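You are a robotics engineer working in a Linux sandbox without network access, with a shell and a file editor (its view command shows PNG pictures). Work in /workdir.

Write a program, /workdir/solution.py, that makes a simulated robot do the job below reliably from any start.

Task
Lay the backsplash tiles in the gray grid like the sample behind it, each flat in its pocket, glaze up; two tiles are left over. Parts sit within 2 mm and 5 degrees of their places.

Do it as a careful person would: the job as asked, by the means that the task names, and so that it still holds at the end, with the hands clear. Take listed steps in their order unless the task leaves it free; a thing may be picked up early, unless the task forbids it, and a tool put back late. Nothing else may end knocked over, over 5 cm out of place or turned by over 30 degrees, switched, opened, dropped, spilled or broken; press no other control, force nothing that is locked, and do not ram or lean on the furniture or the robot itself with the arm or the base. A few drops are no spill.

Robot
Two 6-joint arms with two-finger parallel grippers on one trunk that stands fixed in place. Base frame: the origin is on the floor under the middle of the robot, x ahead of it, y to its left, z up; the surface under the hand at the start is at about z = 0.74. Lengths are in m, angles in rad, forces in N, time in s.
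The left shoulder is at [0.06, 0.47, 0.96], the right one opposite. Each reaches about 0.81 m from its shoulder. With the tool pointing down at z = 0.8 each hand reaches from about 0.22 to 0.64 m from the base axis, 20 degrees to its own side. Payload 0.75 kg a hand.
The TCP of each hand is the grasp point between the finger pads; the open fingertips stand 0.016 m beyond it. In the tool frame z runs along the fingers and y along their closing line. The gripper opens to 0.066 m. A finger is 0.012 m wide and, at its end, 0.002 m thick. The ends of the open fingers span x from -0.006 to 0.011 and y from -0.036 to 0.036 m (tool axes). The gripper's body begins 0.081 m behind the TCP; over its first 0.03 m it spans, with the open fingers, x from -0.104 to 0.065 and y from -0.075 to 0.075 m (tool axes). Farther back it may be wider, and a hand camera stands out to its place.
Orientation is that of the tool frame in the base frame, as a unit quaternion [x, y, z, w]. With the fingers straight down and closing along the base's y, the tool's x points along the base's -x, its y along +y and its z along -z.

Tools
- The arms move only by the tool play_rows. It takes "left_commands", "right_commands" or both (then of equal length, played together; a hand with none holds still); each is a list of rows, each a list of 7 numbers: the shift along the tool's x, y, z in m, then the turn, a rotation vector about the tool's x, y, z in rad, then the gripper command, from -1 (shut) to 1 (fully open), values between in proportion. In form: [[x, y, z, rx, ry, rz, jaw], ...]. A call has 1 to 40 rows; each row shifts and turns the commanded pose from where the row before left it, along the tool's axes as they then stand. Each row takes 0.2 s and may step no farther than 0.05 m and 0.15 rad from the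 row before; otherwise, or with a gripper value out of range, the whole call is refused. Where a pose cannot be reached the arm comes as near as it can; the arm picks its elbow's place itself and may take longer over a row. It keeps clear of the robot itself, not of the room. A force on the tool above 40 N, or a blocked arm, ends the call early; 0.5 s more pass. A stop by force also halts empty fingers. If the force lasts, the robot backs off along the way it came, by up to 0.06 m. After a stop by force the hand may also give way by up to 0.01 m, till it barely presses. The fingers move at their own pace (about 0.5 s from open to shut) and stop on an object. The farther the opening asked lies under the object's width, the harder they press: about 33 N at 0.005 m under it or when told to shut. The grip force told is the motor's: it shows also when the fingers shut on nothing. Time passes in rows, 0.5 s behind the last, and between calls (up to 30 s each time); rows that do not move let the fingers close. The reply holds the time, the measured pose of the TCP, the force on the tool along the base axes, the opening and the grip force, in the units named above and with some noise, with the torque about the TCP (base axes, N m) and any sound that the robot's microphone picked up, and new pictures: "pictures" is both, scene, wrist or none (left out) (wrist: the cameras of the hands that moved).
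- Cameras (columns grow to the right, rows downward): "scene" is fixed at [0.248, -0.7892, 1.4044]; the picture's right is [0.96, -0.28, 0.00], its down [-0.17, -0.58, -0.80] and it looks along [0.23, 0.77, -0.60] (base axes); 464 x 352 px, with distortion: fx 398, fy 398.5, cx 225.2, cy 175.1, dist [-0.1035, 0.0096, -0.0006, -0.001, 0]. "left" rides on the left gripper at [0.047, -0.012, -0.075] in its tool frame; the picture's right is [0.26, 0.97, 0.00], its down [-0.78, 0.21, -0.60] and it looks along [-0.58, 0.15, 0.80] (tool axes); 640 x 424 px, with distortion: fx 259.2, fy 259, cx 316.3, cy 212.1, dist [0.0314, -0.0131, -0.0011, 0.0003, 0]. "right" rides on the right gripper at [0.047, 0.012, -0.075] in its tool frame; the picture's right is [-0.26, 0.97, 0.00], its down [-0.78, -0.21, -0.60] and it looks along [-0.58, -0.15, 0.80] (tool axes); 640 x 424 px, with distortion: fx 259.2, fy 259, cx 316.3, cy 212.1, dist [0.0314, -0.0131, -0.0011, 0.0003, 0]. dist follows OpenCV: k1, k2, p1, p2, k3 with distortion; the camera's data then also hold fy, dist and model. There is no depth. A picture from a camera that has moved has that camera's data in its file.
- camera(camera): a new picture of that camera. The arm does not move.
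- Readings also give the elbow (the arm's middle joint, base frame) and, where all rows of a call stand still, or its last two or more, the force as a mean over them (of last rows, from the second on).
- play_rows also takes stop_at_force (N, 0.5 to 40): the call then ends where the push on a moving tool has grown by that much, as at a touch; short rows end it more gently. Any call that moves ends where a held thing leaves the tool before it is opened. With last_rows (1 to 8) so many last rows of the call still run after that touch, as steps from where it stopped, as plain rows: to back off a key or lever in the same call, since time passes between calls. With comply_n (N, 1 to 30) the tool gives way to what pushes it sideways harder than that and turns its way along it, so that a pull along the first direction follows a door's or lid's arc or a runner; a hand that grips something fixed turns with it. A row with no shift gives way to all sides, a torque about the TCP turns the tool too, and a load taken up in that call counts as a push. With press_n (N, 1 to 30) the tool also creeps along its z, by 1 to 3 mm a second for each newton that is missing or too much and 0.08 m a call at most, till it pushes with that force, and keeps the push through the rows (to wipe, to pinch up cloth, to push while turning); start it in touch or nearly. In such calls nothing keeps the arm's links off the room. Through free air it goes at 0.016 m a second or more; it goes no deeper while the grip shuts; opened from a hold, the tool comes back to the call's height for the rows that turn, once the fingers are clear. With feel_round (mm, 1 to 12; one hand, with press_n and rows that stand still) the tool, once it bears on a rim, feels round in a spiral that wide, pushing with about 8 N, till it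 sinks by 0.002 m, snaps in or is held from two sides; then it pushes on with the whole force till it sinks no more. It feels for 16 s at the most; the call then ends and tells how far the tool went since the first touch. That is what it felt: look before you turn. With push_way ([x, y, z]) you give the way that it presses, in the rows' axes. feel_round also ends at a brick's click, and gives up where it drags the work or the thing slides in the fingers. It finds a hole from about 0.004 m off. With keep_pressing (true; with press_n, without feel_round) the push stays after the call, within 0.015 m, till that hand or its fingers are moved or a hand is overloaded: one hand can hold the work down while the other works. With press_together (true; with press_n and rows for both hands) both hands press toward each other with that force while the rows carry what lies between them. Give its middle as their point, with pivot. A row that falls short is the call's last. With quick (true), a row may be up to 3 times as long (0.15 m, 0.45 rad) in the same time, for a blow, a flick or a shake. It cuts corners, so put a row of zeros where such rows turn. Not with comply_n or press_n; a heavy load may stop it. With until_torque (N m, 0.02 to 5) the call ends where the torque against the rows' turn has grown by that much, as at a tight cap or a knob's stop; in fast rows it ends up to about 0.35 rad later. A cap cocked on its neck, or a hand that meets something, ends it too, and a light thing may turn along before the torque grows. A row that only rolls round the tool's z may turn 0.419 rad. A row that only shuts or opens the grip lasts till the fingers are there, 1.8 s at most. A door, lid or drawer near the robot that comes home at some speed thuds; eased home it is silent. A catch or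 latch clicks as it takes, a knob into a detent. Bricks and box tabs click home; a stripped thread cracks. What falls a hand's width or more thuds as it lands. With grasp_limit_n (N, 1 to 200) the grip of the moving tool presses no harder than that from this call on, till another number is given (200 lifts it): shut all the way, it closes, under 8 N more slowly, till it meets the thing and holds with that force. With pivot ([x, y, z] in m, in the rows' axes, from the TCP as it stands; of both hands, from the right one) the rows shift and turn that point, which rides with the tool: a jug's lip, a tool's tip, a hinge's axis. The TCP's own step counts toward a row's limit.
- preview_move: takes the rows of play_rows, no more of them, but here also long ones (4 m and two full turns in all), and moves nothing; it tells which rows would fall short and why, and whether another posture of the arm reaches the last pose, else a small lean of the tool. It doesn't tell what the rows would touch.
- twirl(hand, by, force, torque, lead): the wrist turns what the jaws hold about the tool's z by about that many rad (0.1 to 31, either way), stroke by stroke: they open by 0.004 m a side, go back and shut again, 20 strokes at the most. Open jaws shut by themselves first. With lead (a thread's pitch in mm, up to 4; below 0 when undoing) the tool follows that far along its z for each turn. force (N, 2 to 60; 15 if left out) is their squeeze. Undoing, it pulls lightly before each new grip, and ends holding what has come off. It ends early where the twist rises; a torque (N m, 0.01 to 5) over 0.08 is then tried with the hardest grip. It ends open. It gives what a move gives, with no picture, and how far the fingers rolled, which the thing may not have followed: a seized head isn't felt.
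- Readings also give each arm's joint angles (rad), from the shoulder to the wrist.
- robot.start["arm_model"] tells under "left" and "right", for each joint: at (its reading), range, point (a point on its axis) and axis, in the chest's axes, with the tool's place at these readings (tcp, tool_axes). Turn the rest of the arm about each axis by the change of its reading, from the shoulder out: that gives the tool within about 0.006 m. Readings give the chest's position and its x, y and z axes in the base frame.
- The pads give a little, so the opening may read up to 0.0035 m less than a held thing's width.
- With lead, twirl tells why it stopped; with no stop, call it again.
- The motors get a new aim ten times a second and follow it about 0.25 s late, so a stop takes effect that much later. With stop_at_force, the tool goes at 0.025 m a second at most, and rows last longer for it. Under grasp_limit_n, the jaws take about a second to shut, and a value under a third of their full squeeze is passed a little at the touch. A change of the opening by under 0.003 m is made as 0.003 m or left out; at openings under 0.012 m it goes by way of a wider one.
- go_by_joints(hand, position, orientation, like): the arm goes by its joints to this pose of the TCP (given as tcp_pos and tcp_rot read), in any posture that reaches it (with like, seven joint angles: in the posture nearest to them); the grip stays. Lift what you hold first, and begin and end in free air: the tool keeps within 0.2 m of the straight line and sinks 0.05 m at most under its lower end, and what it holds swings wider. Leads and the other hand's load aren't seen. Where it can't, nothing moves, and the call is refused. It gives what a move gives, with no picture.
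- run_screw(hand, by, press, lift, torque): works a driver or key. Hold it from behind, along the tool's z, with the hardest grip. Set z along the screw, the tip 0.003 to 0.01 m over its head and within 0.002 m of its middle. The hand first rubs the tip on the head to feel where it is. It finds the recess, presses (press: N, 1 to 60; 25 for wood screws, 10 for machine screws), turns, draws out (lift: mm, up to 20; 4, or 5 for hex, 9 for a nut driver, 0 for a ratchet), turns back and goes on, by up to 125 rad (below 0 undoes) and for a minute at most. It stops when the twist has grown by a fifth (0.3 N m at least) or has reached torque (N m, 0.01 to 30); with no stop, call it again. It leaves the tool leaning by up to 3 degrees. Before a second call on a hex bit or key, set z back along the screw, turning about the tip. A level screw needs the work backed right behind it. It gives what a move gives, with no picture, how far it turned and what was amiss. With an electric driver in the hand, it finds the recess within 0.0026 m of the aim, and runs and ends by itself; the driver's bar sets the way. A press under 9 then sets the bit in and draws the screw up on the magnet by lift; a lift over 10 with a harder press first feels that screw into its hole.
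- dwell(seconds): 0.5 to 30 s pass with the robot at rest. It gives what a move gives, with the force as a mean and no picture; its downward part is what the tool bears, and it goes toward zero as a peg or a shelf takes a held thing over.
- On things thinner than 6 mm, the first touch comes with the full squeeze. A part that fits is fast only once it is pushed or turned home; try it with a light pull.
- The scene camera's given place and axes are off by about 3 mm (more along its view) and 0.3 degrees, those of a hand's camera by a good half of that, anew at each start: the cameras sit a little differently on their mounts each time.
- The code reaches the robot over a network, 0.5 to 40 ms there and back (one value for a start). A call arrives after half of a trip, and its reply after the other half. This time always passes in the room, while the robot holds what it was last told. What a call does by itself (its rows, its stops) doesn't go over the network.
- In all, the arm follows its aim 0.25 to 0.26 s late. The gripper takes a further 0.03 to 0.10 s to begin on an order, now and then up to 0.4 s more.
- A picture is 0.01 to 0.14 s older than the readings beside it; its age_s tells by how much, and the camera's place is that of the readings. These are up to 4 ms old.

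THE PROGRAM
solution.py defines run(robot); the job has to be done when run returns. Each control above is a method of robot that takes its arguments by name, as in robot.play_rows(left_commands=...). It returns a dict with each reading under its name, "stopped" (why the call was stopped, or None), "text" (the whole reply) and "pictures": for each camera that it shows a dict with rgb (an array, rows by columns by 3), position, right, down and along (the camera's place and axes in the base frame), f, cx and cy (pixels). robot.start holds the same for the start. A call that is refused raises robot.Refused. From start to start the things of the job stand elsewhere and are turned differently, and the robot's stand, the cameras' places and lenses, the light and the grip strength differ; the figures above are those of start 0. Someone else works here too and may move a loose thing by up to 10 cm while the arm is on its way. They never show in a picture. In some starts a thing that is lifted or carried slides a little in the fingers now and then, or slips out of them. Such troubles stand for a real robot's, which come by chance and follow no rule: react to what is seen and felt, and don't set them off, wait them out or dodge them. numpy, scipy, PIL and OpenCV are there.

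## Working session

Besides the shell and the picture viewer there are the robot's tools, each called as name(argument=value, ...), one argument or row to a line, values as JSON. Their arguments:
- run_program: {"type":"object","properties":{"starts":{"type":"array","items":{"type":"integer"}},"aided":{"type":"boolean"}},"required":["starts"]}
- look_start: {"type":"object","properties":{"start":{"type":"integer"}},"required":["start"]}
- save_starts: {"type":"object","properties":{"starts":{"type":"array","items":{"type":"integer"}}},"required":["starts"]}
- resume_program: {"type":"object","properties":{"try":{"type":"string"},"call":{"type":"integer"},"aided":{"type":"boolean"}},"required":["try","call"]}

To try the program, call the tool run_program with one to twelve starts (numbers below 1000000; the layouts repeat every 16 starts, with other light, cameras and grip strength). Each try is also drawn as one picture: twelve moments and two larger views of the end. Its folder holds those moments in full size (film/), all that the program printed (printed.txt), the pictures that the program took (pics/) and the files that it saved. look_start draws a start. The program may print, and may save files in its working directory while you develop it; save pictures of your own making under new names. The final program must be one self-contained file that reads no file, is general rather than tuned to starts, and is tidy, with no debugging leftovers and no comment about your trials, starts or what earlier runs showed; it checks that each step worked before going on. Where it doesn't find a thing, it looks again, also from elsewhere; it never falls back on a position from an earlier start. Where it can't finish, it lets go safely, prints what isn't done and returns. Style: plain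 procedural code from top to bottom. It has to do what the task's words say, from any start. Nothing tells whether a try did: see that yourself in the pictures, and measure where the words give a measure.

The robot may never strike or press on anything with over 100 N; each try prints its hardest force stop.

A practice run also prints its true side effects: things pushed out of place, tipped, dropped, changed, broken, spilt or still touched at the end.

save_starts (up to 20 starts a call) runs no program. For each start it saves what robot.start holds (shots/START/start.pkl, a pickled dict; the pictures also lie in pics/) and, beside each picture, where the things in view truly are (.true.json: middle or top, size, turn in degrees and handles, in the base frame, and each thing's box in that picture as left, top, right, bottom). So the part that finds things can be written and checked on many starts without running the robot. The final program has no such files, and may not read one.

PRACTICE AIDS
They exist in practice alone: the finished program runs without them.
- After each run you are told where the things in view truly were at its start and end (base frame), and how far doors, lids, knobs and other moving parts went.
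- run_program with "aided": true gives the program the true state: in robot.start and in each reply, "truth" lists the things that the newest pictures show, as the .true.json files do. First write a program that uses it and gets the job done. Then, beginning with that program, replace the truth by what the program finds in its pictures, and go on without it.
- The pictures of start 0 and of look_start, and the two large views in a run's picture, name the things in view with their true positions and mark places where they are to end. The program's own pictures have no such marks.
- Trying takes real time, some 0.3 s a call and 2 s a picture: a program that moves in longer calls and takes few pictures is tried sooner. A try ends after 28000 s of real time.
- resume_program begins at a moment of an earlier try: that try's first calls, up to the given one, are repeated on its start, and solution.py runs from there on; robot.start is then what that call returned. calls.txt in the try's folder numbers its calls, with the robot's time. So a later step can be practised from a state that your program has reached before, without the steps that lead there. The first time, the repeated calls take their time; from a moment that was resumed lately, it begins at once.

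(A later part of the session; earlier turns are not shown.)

```bash
cd /workdir; grep -E "=====|good|landed|searched|drag|pull|now|set down|wipe" runs/015_start5/trace.txt | cut -c1-150 | head -60; grep -c blocked runs/015_start5/trace.txt; for s in 0 3 6; do echo == $s; grep -E "good|searched|drag|pull|now|wipe|blocked" runs/015_start$s/trace.txt | cut -c1-130 | grep -v "good True"; done
```

```text
[66 p19] ===== small yellow tile ('left', array([0.01, 0.01]), (0.0), (0.1), True)
[161 p29] set down [ 3.23  1.14 -1.41 -5.39 -5.09  5.56]
[163 p29] ===== small yellow tile ('right', array([0.01, 0.01]), (0.1), (0.1), True)
[255 p39] set down [ 0.8  -0.51 -0.91 -2.5  -5.07  1.53]
[257 p39] ===== small yellow tile ('right', array([0.01, 0.01]), (0.3), (0.1), True)
[291 p44] landed [-0.67 -0.1  -2.52  3.74  6.42 -2.22] ('TRUE', array([-0.8, -1.8, -0. ]), (0.0), 3)
[300 p46] good True ('TRUE', array([-1. , -0.8, -0. ]), (-1.0), 0)
[300 p46] ===== short teal tile ('left', array([0.03, 0.01]), (0.1), (0.1), True)
[386 p56] set down [  2.86  -2.45  -0.32 -17.13  -8.57  -2.02]
[388 p56] ===== short teal tile ('left', array([0.03, 0.01]), (0.1), (0.1), True)
[464 p66] set down [  3.14  -1.35  -0.58 -12.82  -5.6    0.85]
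[466 p66] ===== short teal tile ('left', array([0.03, 0.01]), (0.1), (0.1), True)
[553 p76] set down [ 1.78  0.34 -0.01 -5.78 -2.13  0.06]
[555 p76] ===== short teal tile ('left', array([0.03, 0.01]), (0.1), (0.1), True)
[569 p78] ===== small teal tile ('right', array([0.01, 0.01]), (0.0), (0.1), True)
[601 p83] landed [-1.51  0.02 -2.34 -5.4   2.98  0.14] ('TRUE', array([ 0.1,  0.7, -0. ]), (-1.0), 2)
[610 p85] good True ('TRUE', array([ 0.1,  0.7, -0. ]), (0.0), 0)
[610 p85] ===== short brown tile ('left', array([0.01, 0.03]), (0.0), (0.1), True)
[736 p95] set down [ -2.34  -0.47  -1.24   5.6    1.16 -13.22]
[738 p95] ===== short brown tile ('left', array([0.01, 0.03]), (0.1), (0.1), True)
[743 p97] ===== short brown tile ('left', array([0.01, 0.03]), (0.1), (0.1), True)
[872 p107] set down [  3.67  -2.35  -0.62  -7.53 -20.52 -27.36]
[874 p107] ===== short brown tile ('left', array([0.01, 0.03]), (0.1), (0.1), True)
[879 p109] ===== long brown tile ('right', array([0.04, 0.01]), (0.2), (0.2), True)
[927 p115] landed [-0.76 -1.09 -1.2  -2.85  0.93 -1.26] ('TRUE', array([-0.9, -0.2, -0. ]), (0.0), 0)
[936 p117] good True ('TRUE', array([-0.9, -0.2, -0. ]), (-1.0), 0)
[936 p117] ===== square teal tile ('left', array([0.03, 0.03]), (0.0), (0.1), True)
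[1073 p127] set down [ -5.98  -4.    -0.93 -38.63  20.13  36.14]
[1075 p127] ===== square teal tile ('right', array([0.03, 0.03]), (0.3), (0.1), True)
[1203 p137] set down [  3.25  -3.08   0.32  -8.42 -15.38  -6.65]
[1205 p137] ===== square teal tile ('right', array([0.03, 0.03]), (0.2), (0.1), True)
[1210 p139] ===== square teal tile ('right', array([0.03, 0.03]), (0.2), (0.1), True)
[1341 p149] set down [-0.84  1.06 -0.81 10.04 -5.95 -3.4 ]
[1343 p149] ===== square white tile ('left', array([0.03, 0.03]), (0.2), (1.1), True)
[1461 p159] set down [-1.28  2.78 -0.91 -1.5   6.55 10.59]
[1463 p159] ===== square white tile ('left', array([0.03, 0.03]), (0.2), (1.2), True)
[1468 p161] ===== square white tile ('left', array([0.03, 0.03]), (0.2), (1.2), True)
[1473 p163] ===== square white tile ('left', array([0.03, 0.03]), (0.2), (1.2), True)
[1503 p167] landed [  2.08  -0.66  -1.95 -19.57  -0.86  -6.52] ('TRUE', array([-0.8, -0.3,  1. ]), (0.0), 1)
[1512 p169] good True ('TRUE', array([-0.1,  0.9, -0. ]), (0.0), 0)
[1512 p169] ===== square black tile ('right', array([0.03, 0.03]), (0.1), (0.1), True)
[1520 p171] ===== square black tile ('right', array([0.03, 0.03]), (0.1), (0.1), True)
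[1523 p172] ===== square black tile ('right', array([0.03, 0.03]), (0.1), (0.1), True)
[1528 p174] ===== square black tile ('right', array([0.03, 0.03]), (0.1), (0.1), True)
[1531 p175] ===== small cream tile ('left', array([0.01, 0.01]), (0.1), (0.1), False)
[1549 p178] set down [-0.85  1.58 -3.1  -1.1  -5.02  0.79]
[1551 p178] ===== small cream tile ('right', array([0.01, 0.01]), (0.0), (0.9), True)
[1652 p188] set down [  0.61   0.27  -1.22 -13.34  -4.88  12.85]
[1654 p188] ===== small cream tile ('right', array([0.01, 0.01]), (0.0), (0.9), True)
[1678 p192] landed [-0.15  0.15 -1.98 -8.98 -6.13 13.14] ('TRUE', array([-0., -0.,  1.]), (0.0), 1)
[1687 p194] good True ('TRUE', array([ 0.2, -1. , -0. ]), (0.0), 0)
[1687 p194] ===== short black tile ('right', array([0.01, 0.03]), (0.1), (0.1), True)
[1696 p196] ===== short black tile ('right', array([0.01, 0.03]), (0.1), (0.1), True)
[1720 p200] landed [ 0.08 -0.37 -2.35 -2.86 -3.68 -2.42] ('TRUE', array([-0.3, -0.1,  3. ]), (0.0), 1)
[1729 p202] good True ('TRUE', array([ 0.7,  0.1, -0. ]), (0.0), 0)
[1729 p202] ===== short white tile ('right', array([0.01, 0.03]), (0.0), (0.1), True)
[1754 p206] landed [-0.06 -0.22 -2.38 -6.56  0.07  0.57] ('TRUE', array([0.7, 0.4, 1. ]), (0.0), 0)
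[1763 p208] good True ('TRUE', array([ 0.9, -0.6, -0. ]), (0.0), 0)
[1763 p208] ===== large cream tile ('right', array([0.04, 0.03]), (0.2), (0.4), True)
[1818 p215] landed [-0.56 -0.4  -1.29  9.15 -2.35  5.97] ('TRUE', array([-0.1, -0. , -0. ]), (0.0), 1)
76
== 0
[77 p21] pulled 0.0019 [-1.57 -1.55 -2.3  -5.77  4.43  0.88]
[82 p22] now [ 0.44  0.75 -0.43 -0.42  0.2   2.91]
[276 p53] blocked [ 0.83  0.25 -3.6   2.75 -7.13  5.1 ] ('TRUE', array([-1., -1.,  3.]), (0.0), 1)
[287 p54] blocked [-1.39 -1.26 -4.63 -2.29  3.57  1.25] ('TRUE', array([-3.,  1.,  4.]), (0.0), 1)
[302 p55] blocked [-0.88 -2.07 -4.41 -6.55  4.1   0.65] ('TRUE', array([-3.,  1.,  4.]), (0.0), 1)
[318 p56] blocked [-0.46 -0.33 -4.59  5.38 10.44 -4.85] ('TRUE', array([-2.,  0.,  4.]), (1.0), 1)
[561 p97] blocked [-1.41 -1.45 -6.04 -2.44 -0.07  3.24] ('TRUE', array([-3.3, -0.4,  5. ]), (-1.0), 0)
[568 p98] blocked [-1.26 -1.81 -5.95 -3.18  0.03 -3.01] ('TRUE', array([-2.3, -0.4,  5. ]), (0.0), 0)
[577 p99] blocked [-0.93 -1.3  -6.12 -3.99  0.89  8.88] ('TRUE', array([-2.3, -0.4,  5. ]), (-1.0), 0)
[583 p100] blocked [-1.04 -0.92 -5.79 -0.79  7.4   0.34] ('TRUE', array([-1.3, -0.4,  4. ]), (0.0), 0)
[595 p101] blocked [-1.91 -2.52 -5.91 -3.91  7.72  1.03] ('TRUE', array([-3.2,  1.6,  5. ]), (0.0), 1)
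[714 p121] blocked [-0.56 -1.18 -3.89 10.42  2.02 -5.23] ('TRUE', array([-1.,  0.,  3.]), (0.0), 1)
[724 p122] blocked [-0.52 -1.26 -3.13  5.2  -2.1  -3.77] ('TRUE', array([0., 0., 2.]), (0.0), 1)
[742 p123] blocked [-0.25 -1.4  -3.06  4.76  5.01 -3.03] ('TRUE', array([0., 0., 2.]), (0.0), 0)
[752 p124] blocked [-0.37 -1.03 -3.28  4.15 -6.54 -0.05] ('TRUE', array([-1., -1.,  3.]), (0.0), 1)
[766 p127] drag ('right', (7.1527700242428995))
[778 p129] dragged 0.0239 [-0.07 -0.01  0.  ]
== 3
[317 p61] blocked [  0.34   1.15  -4.7   10.9  -17.52   0.28] ('TRUE', array([1.2, 2.4, 4. ]), (0.0), 1)
[322 p62] blocked [ 0.    0.82 -4.6   1.49 -6.72 -9.35] ('TRUE', array([1.2, 2.4, 4. ]), (1.0), 0)
[330 p63] blocked [-1.09  0.61 -4.2   2.15 -1.08 -5.36] ('TRUE', array([-0.8,  2.2,  4. ]), (0.0), 0)
[336 p64] blocked [-0.27  0.37 -4.52  1.7  -9.16 -1.46] ('TRUE', array([0.2, 2.3, 4. ]), (0.0), 0)
[343 p65] blocked [-0.61  0.65 -4.51 -2.76 -5.48  3.77] ('TRUE', array([0.2, 2.3, 4. ]), (0.0), 0)
[426 p78] blocked [-0.5   1.46 -5.66 -7.64 -2.33 -0.35] ('TRUE', array([-0.8,  2.7,  4. ]), (0.0), 1)
[467 p85] blocked [-1.4   1.34 -4.64  2.65  1.94  4.27] ('TRUE', array([-1.6,  1.8,  4. ]), (-0.0), 0)
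[529 p95] blocked [-1.16  1.31 -4.57 -5.9   0.84  2.88] ('TRUE', array([-0.4,  3. ,  4. ]), (0.0), 0)
[535 p96] blocked [-1.59  1.92 -6.33  2.08  3.96 11.27] ('TRUE', array([-1.5,  3.9,  5. ]), (0.0), 0)
[543 p97] blocked [ -0.81   1.25  -4.88  -3.33 -11.42  -8.6 ] ('TRUE', array([-0.4,  3. ,  4. ]), (1.0), 1)
[552 p98] blocked [-1.06  1.13 -4.74 -4.21 -4.1  -1.94] ('TRUE', array([-0.4,  3. ,  4. ]), (0.0), 0)
[561 p99] blocked [-0.73  2.2  -6.5  -2.05 -6.57  3.99] ('TRUE', array([-0.5,  4. ,  5. ]), (0.0), 0)
[576 p100] blocked [ -1.19   1.16  -4.75 -13.21  -2.61  10.26] ('TRUE', array([-0.4,  3. ,  4. ]), (0.0), 1)
[686 p117] blocked [-1.48  0.9  -6.16 -0.24  3.3   0.98] ('TRUE', array([-1.2,  3.3,  5. ]), (-1.0), 3)
[732 p124] blocked [-0.96  0.7  -4.35  1.61  3.78  2.26] ('TRUE', array([0.1, 2. , 4. ]), (-1.0), 0)
[741 p125] blocked [-0.86  1.16 -3.72  1.41  7.27  0.47] ('TRUE', array([0.1, 2. , 4. ]), (0.0), 0)
[753 p126] blocked [-1.7   2.37 -3.98  2.89  5.65  3.07] ('TRUE', array([-0.1,  4. ,  4. ]), (-1.0), 0)
== 6
[129 p29] blocked [ 0.04 -0.21 -3.58  0.8   8.19 12.37] ('TRUE', array([ 1., -0.,  3.]), (-1.0), 1)
[211 p42] blocked [-1.32  0.43 -3.24 -6.34 -3.42 -4.57] ('TRUE', array([-0.5, -0.5,  1. ]), (1.0), 4)
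[218 p43] blocked [-1.13  0.03 -3.03 -0.72  0.03 16.19] ('TRUE', array([ 0.4, -0.3,  1. ]), (-1.0), 4)
[232 p44] blocked [-0.82  0.4  -3.61 -6.09 -2.22  0.33] ('TRUE', array([0.1, 0.7, 1. ]), (0.0), 4)
[239 p45] blocked [-0.7   0.1  -3.13  0.42  4.89 10.95] ('TRUE', array([ 0.4, -0.3,  1. ]), (0.0), 4)
[477 p85] wipe 2 0 [-0.45 -0.08  0.12 -0.34  1.39  0.98  0.86  1.21]
[486 p86] wipe from [-1.14  1.04  3.82 -1.63  1.78 -4.13]
[487 p86] wipe to [ 0.36  0.52 -1.09 -7.25  0.81  3.48]
[495 p88] wipe 3 1 [-0.43  0.13 -0.04 -0.25  0.57  0.35  1.01  1.5 ]
[500 p89] wipe from [ 1.42  0.23  0.66 -3.65  2.09  5.85]
[501 p89] wipe to [-1.69  0.91  0.24  0.55  1.    0.65]
[504 p90] grid searched ((186), (0.85))
[659 p116] blocked [-1.81  1.2  -4.15 -1.91 11.51  0.94] ('TRUE', array([-1. ,  0.4,  4. ]), (0.0), 1)
[682 p118] blocked [-1.25  1.19 -3.17 -0.41 -0.47  0.2 ] ('TRUE', array([-1. ,  0.4,  3. ]), (0.0), 0)
[695 p119] blocked [-2.09  1.66 -4.16 -3.84  5.86  3.66] ('TRUE', array([-1.3,  1.4,  3. ]), (0.0), 0)
[702 p120] blocked [-1.36  0.81 -4.18 -4.92  1.39 -0.46] ('TRUE', array([-1. ,  0.4,  4. ]), (0.0), 0)
[714 p121] blocked [-1.32  0.96 -3.89 -9.12 -2.66 -4.73] ('TRUE', array([-1. ,  0.4,  4. ]), (0.0), 0)
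```

```bash
cd /workdir; awk -F'[][ ]' '$2>=465 && $2<=510' runs/015_start6/trace.txt | grep -v travel | cut -c1-200; awk -F'[][ ]' '$2>=970 && $2<=1010' runs/015_start7/trace.txt | grep -v travel| cut -c1-200; cat runs/015*/trace.txt | grep " seat " | python -c "
import sys,re
import numpy as np
L=[l for l in sys.stdin]
R=[]
for a,b in zip(L[::2],L[1::2]):
    f=lambda l:[np.array(x.split(),float) for x in re.findall(r'\[([-0-9. e]+)\]',l)]
    R.append((float(a.split()[3]),float(b.split()[3]),f(b)[2].max(),f(a)[0].min(),a.strip()[-8:]))
for r in sorted(R,key=lambda r:r[0]-r[1])[:14]:print(r)
print(len(R))
"
```

```text
[466 p83] settled 3 [ 0.14 -0.29 -1.14  1.85  2.62 -1.  ]
[466 p83] over 0 0 [-0.92  0.29 -7.64  1.85  2.62 -1.  ] [ 0.26 -0.14] [0.78 0.92 1.1  0.3  0.78 2.47] ('TRUE', array([0.4, 0.6, 7. ]), (0.0), 0)
[468 p83] landed [-0.3  -0.43 -2.24 -0.97  2.26 -1.7 ] ('TRUE', array([ 0.7, -0.3,  1. ]), (0.0), 0)
[470 p83] released 0 0.0578 [-1.52 -0.27 -2.79 -1.53  8.07 -3.05] ('TRUE', array([-0.3, -0.6, -0. ]), (0.0), 0)
[474 p84] grid 26 189 0.85 [-0.08 -0.16  0.28 -1.2   2.7  -2.  ]
[477 p85] grid 26 228 0.87 [-0.12  0.34  0.51 -0.95  2.13 -0.24]
[477 p85] seat 0.79 [0.8  0.85 0.5  1.  ] [-0.25 -0.36  0.46 -1.23  0.41  3.05] [0.5  0.44 0.48 0.41] ('TRUE', array([-0.3, -0.6, -0. ]), (0.0), 0)
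[477 p85] seat 0.88 [0.85 0.7  0.95 1.  ] [ -0.22  -0.08   1.56 -24.56  25.59  -0.78] [2.89 1.59 1.53 0.23] ('TRUE', array([-0.3, -0.6, -0. ]), (0.0), 0)
[477 p85] wipe 2 0 [-0.45 -0.08  0.12 -0.34  1.39  0.98  0.86  1.21]
[482 p86] grid 26 78 0.91 [ 0.89 -0.75  0.63 -0.8  -0.79 -1.64]
[486 p86] wipe from [-1.14  1.04  3.82 -1.63  1.78 -4.13]
[487 p86] wipe to [ 0.36  0.52 -1.09 -7.25  0.81  3.48]
[492 p87] grid 26 233 0.84 [-0.67  0.67  0.42 -5.18  2.22  2.43]
[495 p88] grid 26 237 0.87 [ 0.02 -0.    0.36 -0.9   2.67 -0.93]
[495 p88] seat 0.8 [0.7 1.  0.5 1. ] [-0.3  -0.46  0.47 -0.71  0.15  2.41] [0.5  0.46 0.49 0.45] ('TRUE', array([-0.3, -0.6, -0. ]), (0.0), 0)
[495 p88] seat 0.89 [0.85 0.7  1.   1.  ] [ -0.27  -0.21   1.87 -24.77  21.8    2.93] [3.1  1.79 1.95 0.64] ('TRUE', array([-0.3, -0.6, -0. ]), (0.0), 0)
[495 p88] wipe 3 1 [-0.43  0.13 -0.04 -0.25  0.57  0.35  1.01  1.5 ]
[498 p89] grid 26 93 0.89 [-0.6  -0.36  1.1  -1.16  2.5  -3.22]
[500 p89] wipe from [ 1.42  0.23  0.66 -3.65  2.09  5.85]
[501 p89] wipe to [-1.69  0.91  0.24  0.55  1.    0.65]
[504 p90] grid 26 150 0.45 [ -1.39   9.74   1.38  -1.92   2.   -39.68]
[504 p90] grid searched ((186), (0.85))
[504 p90] grid 14 200 0.82 [-0.09 -0.04  0.49 -3.77  1.76  0.31]
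[507 p91] grid 26 256 0.91 [-0.12  0.05  0.18 -0.18  1.82 -1.17]
[507 p91] seat 0.72 [0.75 0.5  0.75 0.7 ] [ -0.29  -0.34   0.25  -0.37  -0.19 -19.03] [0.25 0.23 0.26 0.24] ('TRUE', array([-0.8, -0.1, -0. ]), (0.0), 0)
[507 p91] seat 0.81 [0.95 0.2  1.   0.9 ] [-0.44 -0.76  1.73 -6.88 19.79  0.76] [2.43 2.07 1.39 1.02] ('TRUE', array([-0.8, -0.1, -0. ]), (0.0), 0)
[507 p91] good True ('TRUE', array([-0.8, -0.1, -0. ]), (0.0), 0)
[507 p91] ===== small cream tile ('left', array([0.01, 0.01]), (0.0), (0.0), False)
[971 p185] settled 2 [ 0.03 -0.35 -0.77  4.23  5.89  3.93]
[971 p185] over 2 1 [-0.8  -1.27 -7.27  4.23  5.89  3.93] [0.22 0.24] [0.57 0.98 0.95 0.38 0.96 2.1 ] ('TRUE', array([2.3, 0.7, 7. ]), (0.0), 0)
[973 p185] landed [-0.2  -0.46 -2.1  10.68  5.76  0.97] ('TRUE', array([ 2.2, -0.3,  2. ]), (0.0), 3)
[975 p185] released 1 0.0546 [-1.31 -0.95 -3.11  9.93 10.3  -0.69] ('TRUE', array([ 2.2, -0.3,  2. ]), (0.0), 3)
[979 p186] grid 26 95 0.9 [-0.34  0.55 -0.09  0.47 -0.13 -0.32]
[982 p187] grid 26 215 0.91 [ 0.26  0.48  0.28  0.45 -0.45 -0.79]
[982 p187] seat 0.64 [0.5  1.   1.   0.12] [ 1.39  0.21 -0.12 -0.84 -0.23  2.04] [-0.11 -0.16 -0.09 -0.14] ('TRUE', array([ 2.2, -0.3,  2. ]), (0.0), 3)
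[982 p187] seat 1.0 [1. 1. 1. 1.] [  1.69  -0.33   2.    -5.89 -49.48  -2.27] [ 0.15 -0.16  4.16  3.85] ('TRUE', array([ 2.2, -0.3,  2. ]), (0.0), 3)
[982 p187] wipe 0 0 [ 3.45  3.42 -0.35  0.68 -2.21 -2.43  1.73  0.36]
[986 p188] grid 26 127 0.91 [ 0.05  0.25  0.62 -3.79 -1.91  2.42]
[990 p188] wipe from [-1.51  1.24 -1.49  5.27 13.19 -4.52]
[991 p188] wipe to [-3.69  2.06 -2.02  5.15  8.14  6.4 ]
[995 p189] grid 26 72 0.55 [-4.99 -4.13  0.98 -0.35 -0.13 24.48]
[995 p189] grid searched ((147), (0.89))
[995 p189] grid 14 139 0.69 [ 0.07 -0.    0.83  0.55 -1.43 -0.03]
[998 p190] grid 26 266 0.92 [ 0.48  0.88  0.39  0.29  0.66 -0.61]
[998 p190] seat 0.48 [0.3  0.23 0.3  1.  ] [ 0.15  0.7   0.3  -0.01  1.53 27.46] [0.36 0.36 0.24 0.24] ('TRUE', array([0.1, 1.6, 3. ]), (3.0), 4)
[998 p190] seat 0.97 [1.   1.   0.85 1.  ] [ -0.16   1.15   2.93  41.9  -47.36  51.43] [-0.1   2.05  3.82  5.97] ('TRUE', array([0.1, 1.6, 3. ]), (3.0), 4)
[998 p190] wipe 1 1 [-0.1   2.03  0.19  5.45 -1.9   1.52 -2.61  0.29]
[1001 p191] grid 26 143 0.85 [-0.19 -0.05  1.69  0.16  0.79  3.87]
[1003 p191] wipe from [ 0.66 -0.79  1.28 -1.64 -5.2   3.49]
[1004 p191] wipe to [-2.32 -0.68 -1.11  2.97  1.33 -3.02]
[1007 p192] grid 26 85 0.61 [-0.72 -9.36  0.82 -0.04  0.91 49.92]
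[1007 p192] grid searched ((101), (0.85))
[1007 p192] grid 14 93 0.64 [ 0.03 -0.06  0.74 -0.83 -0.15 -1.5 ]
[1007 p192] good False ('TRUE', array([-0.4,  0.6, -0. ]), (0.0), 0)
(0.48, 0.97, np.float64(5.97), np.float64(0.23), '3.0), 4)')
(0.64, 1.0, np.float64(4.16), np.float64(0.12), '0.0), 3)')
(0.85, 0.97, np.float64(1.9), np.float64(0.5), '0.0), 0)')
(0.76, 0.88, np.float64(1.76), np.float64(0.43), '0.0), 0)')
(0.89, 1.0, np.float64(1.64), np.float64(0.54), '0.0), 0)')
(0.83, 0.92, np.float64(2.12), np.float64(0.5), '0.0), 0)')
(0.72, 0.81, np.float64(2.43), np.float64(0.5), '0.0), 0)')
(0.79, 0.88, np.float64(2.89), np.float64(0.5), '0.0), 0)')
(0.8, 0.89, np.float64(3.1), np.float64(0.5), '0.0), 0)')
(0.71, 0.78, np.float64(3.62), np.float64(0.57), '1.0), 0)')
(0.9, 0.96, np.float64(0.33), np.float64(0.71), '0.0), 0)')
(0.95, 1.0, np.float64(0.86), np.float64(0.79), '0.0), 0)')
(0.96, 1.0, np.float64(1.45), np.float64(0.86), '0.0), 0)')
(0.94, 0.97, np.float64(0.5), np.float64(0.8), '0.0), 0)')
69
```

```bash
cd /workdir; ls; ls src dev; wc -l src/*.py; cat src/a_base.py
```

```text
__pycache__
dev
pics
runs
shots
solution.py
src
src_old
start0
dev:
S.py
a.png
an1.py
an2.py
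an3.py
b.png
c1.png
c2.png
c3.png
calls.py
camerr.py
crop.py
dbg.py
e2.py
e3.py
e4.py
e5.py
e6.py
e7.py
e8.py
exphead.py
fake.py
final.sh
fing.py
fit1.py
fmask.py
fmask2.py
kfit.py
kfit2.py
kin.py
lib.py
m.png
m2.png
mk.sh
mont.py
ov.py
ovl.py
prof.png
prof.py
reach.py
resid.py
sc0.png
sc1.png
sc2.png
sc3.png
show.py
startposes.pkl
summ.py
t1.py
t10.py
t11.py
t12.py
t2.py
t3.py
t4.py
t5.py
t6.py
t7.py
t8.py
t9.py
tr_004_start0.pkl
tr_004_start12.pkl
track.py
tri.py
vis.py
x.py
xhead.py

src:
a_base.py
b_vision.py
c_arm.py
d_plan.py
e_survey.py
f_work.py
g_run.py
  125 src/a_base.py
  449 src/b_vision.py
  253 src/c_arm.py
  221 src/d_plan.py
  201 src/e_survey.py
  399 src/f_work.py
   66 src/g_run.py
 1714 total
"""Lay the backsplash tiles in the grid like the sample."""
import cv2
import numpy as np
from scipy.optimize import least_squares, linear_sum_assignment
from scipy.spatial.transform import Rotation

# ---------------------------------------------------------------- the work
TABLE = 0.74
THICK = 0.012                       # of a tile, and of the grid's board
FLOOR = TABLE + THICK               # the pockets' floor
RIB = 0.004                         # the ribs' height
PITCH, GROUT = 0.028, 0.003
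BOARD = np.array([0.124, 0.068])    # half sizes of the grid
# The grid's pockets: column, row (0 is the sample's top row), width and height in cells.
POCKETS = [(0, 0, 3, 2), (3, 0, 1, 2), (4, 0, 2, 2), (6, 0, 2, 1), (6, 1, 2, 2), (0, 2, 1, 2),
           (1, 2, 2, 2), (3, 2, 2, 1), (5, 2, 1, 1), (3, 3, 3, 1), (6, 3, 1, 1), (7, 3, 1, 1)]
SPARE = 2                           # tiles that are left over
SAMPLE_MIDDLE, SAMPLE_SLOPE = 0.069, np.radians(60)     # its mosaic's middle above the table, and its slope

# ---------------------------------------------------------------- the robot
SIDE = {"left": 1, "right": -1}
UPPER, OFFSET, FORE, HAND = 0.3, 0.06, 0.3, 0.1997
LOW = np.array([-3.054, -1.815, 0.035, -3.054, -1.833, -3.054])
HIGH = np.array([3.054, 1.2217, 3.107, 3.054, 2.199, 3.054])
FLANGE = np.array([[0, 0, 1], [0, 1, 0], [-1, 0, 0.0]])
OPEN = 0.066
# One finger in the tool frame, y from its pad: two convex hulls, and three straight edges of its outline.
FINGER = [np.array([[10.8, 0, 16.6], [10.8, 1.2, 16.6], [1.5, 0, 16.2], [21, 5, -38], [21, 21, -38],
                    [-35, 12, -64], [-20, 5, -48], [10, 34, -64]]) / 1000,
          np.array([[28, 4, -40], [26, 34, -42], [31, 5, -54], [33, 21, -53], [25, 3.5, -64], [27, 21, -62],
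                    [0, 6, -68], [0, 30, -66], [-10, 9, -50]]) / 1000]
FINGER_EDGES = np.array([[[8.73, 1.85, 16.18], [14.55, 13.42, -12.0], [1000, 1000, 0]],
                         [[8.5, 0.12, 16.53], [3.4, 0.02, 16.32], [0, -1000, 0]],
                         [[-1.8, 0.18, 13.77], [-10.72, 2.54, -12.0], [0, -1000, 0]]]) / 1000
TIP = np.array([[0.0015, 0, 0.0162], [0.0108, 0, 0.0166]])     # the two corners of a fingertip


# ---------------------------------------------------------------- geometry
SIDES = np.array([[1.0, 0, 0], [0, 1, 0], [-1, 0, 0], [0, -1, 0]])      # a rectangle's outward normals


def rx(a):
    return np.array([[1, 0, 0], [0, np.cos(a), -np.sin(a)], [0, np.sin(a), np.cos(a)]])


def ry(a):
    return np.array([[np.cos(a), 0, np.sin(a)], [0, 1, 0], [-np.sin(a), 0, np.cos(a)]])


def rz(a):
    return np.array([[np.cos(a), -np.sin(a), 0], [np.sin(a), np.cos(a), 0], [0, 0, 1]])


def pose(R=np.eye(3), p=(0, 0, 0)):
    T = np.eye(4)
    T[:3, :3], T[:3, 3] = R, p
    return T


def flat(x, y, yaw, z):
    return pose(rz(yaw), (x, y, z))


def yaw_of(T):
    return np.arctan2(T[1, 0], T[0, 0])


def on_table(T, z):
    return flat(T[0, 3], T[1, 3], yaw_of(T), z)


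def raised(T, dz):
    return pose(p=(0, 0, dz)) @ T


def inv(T):
    return pose(T[:3, :3].T, -T[:3, :3].T @ T[:3, 3])


def carry(T, points):
    return points @ T[:3, :3].T + T[:3, 3]


def twist(x):
    """The pose for a shift and a rotation vector."""
    return pose(cv2.Rodrigues(np.array(x[3:], float))[0], x[:3])


def untwist(T):
    return np.r_[T[:3, 3], Rotation.from_matrix(T[:3, :3]).as_rotvec()]


def wrap(a, period=2 * np.pi):
    return (a + period / 2) % period - period / 2


def leaning(heading, tilt):
    """The tool's axes with its x toward heading and the fingers leaning that way by tilt."""
    return rz(heading) @ ry(-tilt) @ np.diag([1.0, -1, -1])


def shoulder(hand):
    return np.array([0.06, 0.47 * SIDE[hand], 0.96])


def forward(hand, q):
    s = SIDE[hand]
    upper = rz(-s * q[0]) @ ry(q[1])
    fore = upper @ ry(q[2] - np.pi / 2)
    R = fore @ rx(-s * q[3]) @ ry(q[4]) @ rx(-s * q[5]) @ FLANGE
    return pose(R, shoulder(hand) + upper @ [OFFSET, 0, UPPER] + FORE * fore[:, 0] + HAND * R[:, 2])


def inverse(hand, T, near=None):
    """Joint angles for a tool pose. Beyond reach they are those of the stretched arm, outside the limits."""
    s = SIDE[hand]
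    w = T[:3, 3] - HAND * T[:3, 2] - shoulder(hand)
    turn, r, d, link = np.arctan2(w[1], w[0]), np.hypot(w[0], w[1]), np.linalg.norm(w), np.hypot(OFFSET, UPPER)
    rise = np.arctan2(w[2], r) + np.arccos(min(1.0, (link ** 2 + d ** 2 - FORE ** 2) / (2 * link * d)))
    lift = np.arctan2(UPPER, OFFSET) - rise
    dip = -np.arctan2(w[2] - link * np.sin(rise), r - link * np.cos(rise))
    M = (rz(turn) @ ry(dip)).T @ T[:3, :3] @ FLANGE.T
    q = np.array([-s * turn, lift, dip - lift + np.pi / 2, -s * np.arctan2(M[1, 0], -M[2, 0]),
                  np.arccos(np.clip(M[0, 0], -1, 1)), -s * np.arctan2(M[0, 1], M[0, 2])])
    return q if near is None else near + wrap(q - near)
```

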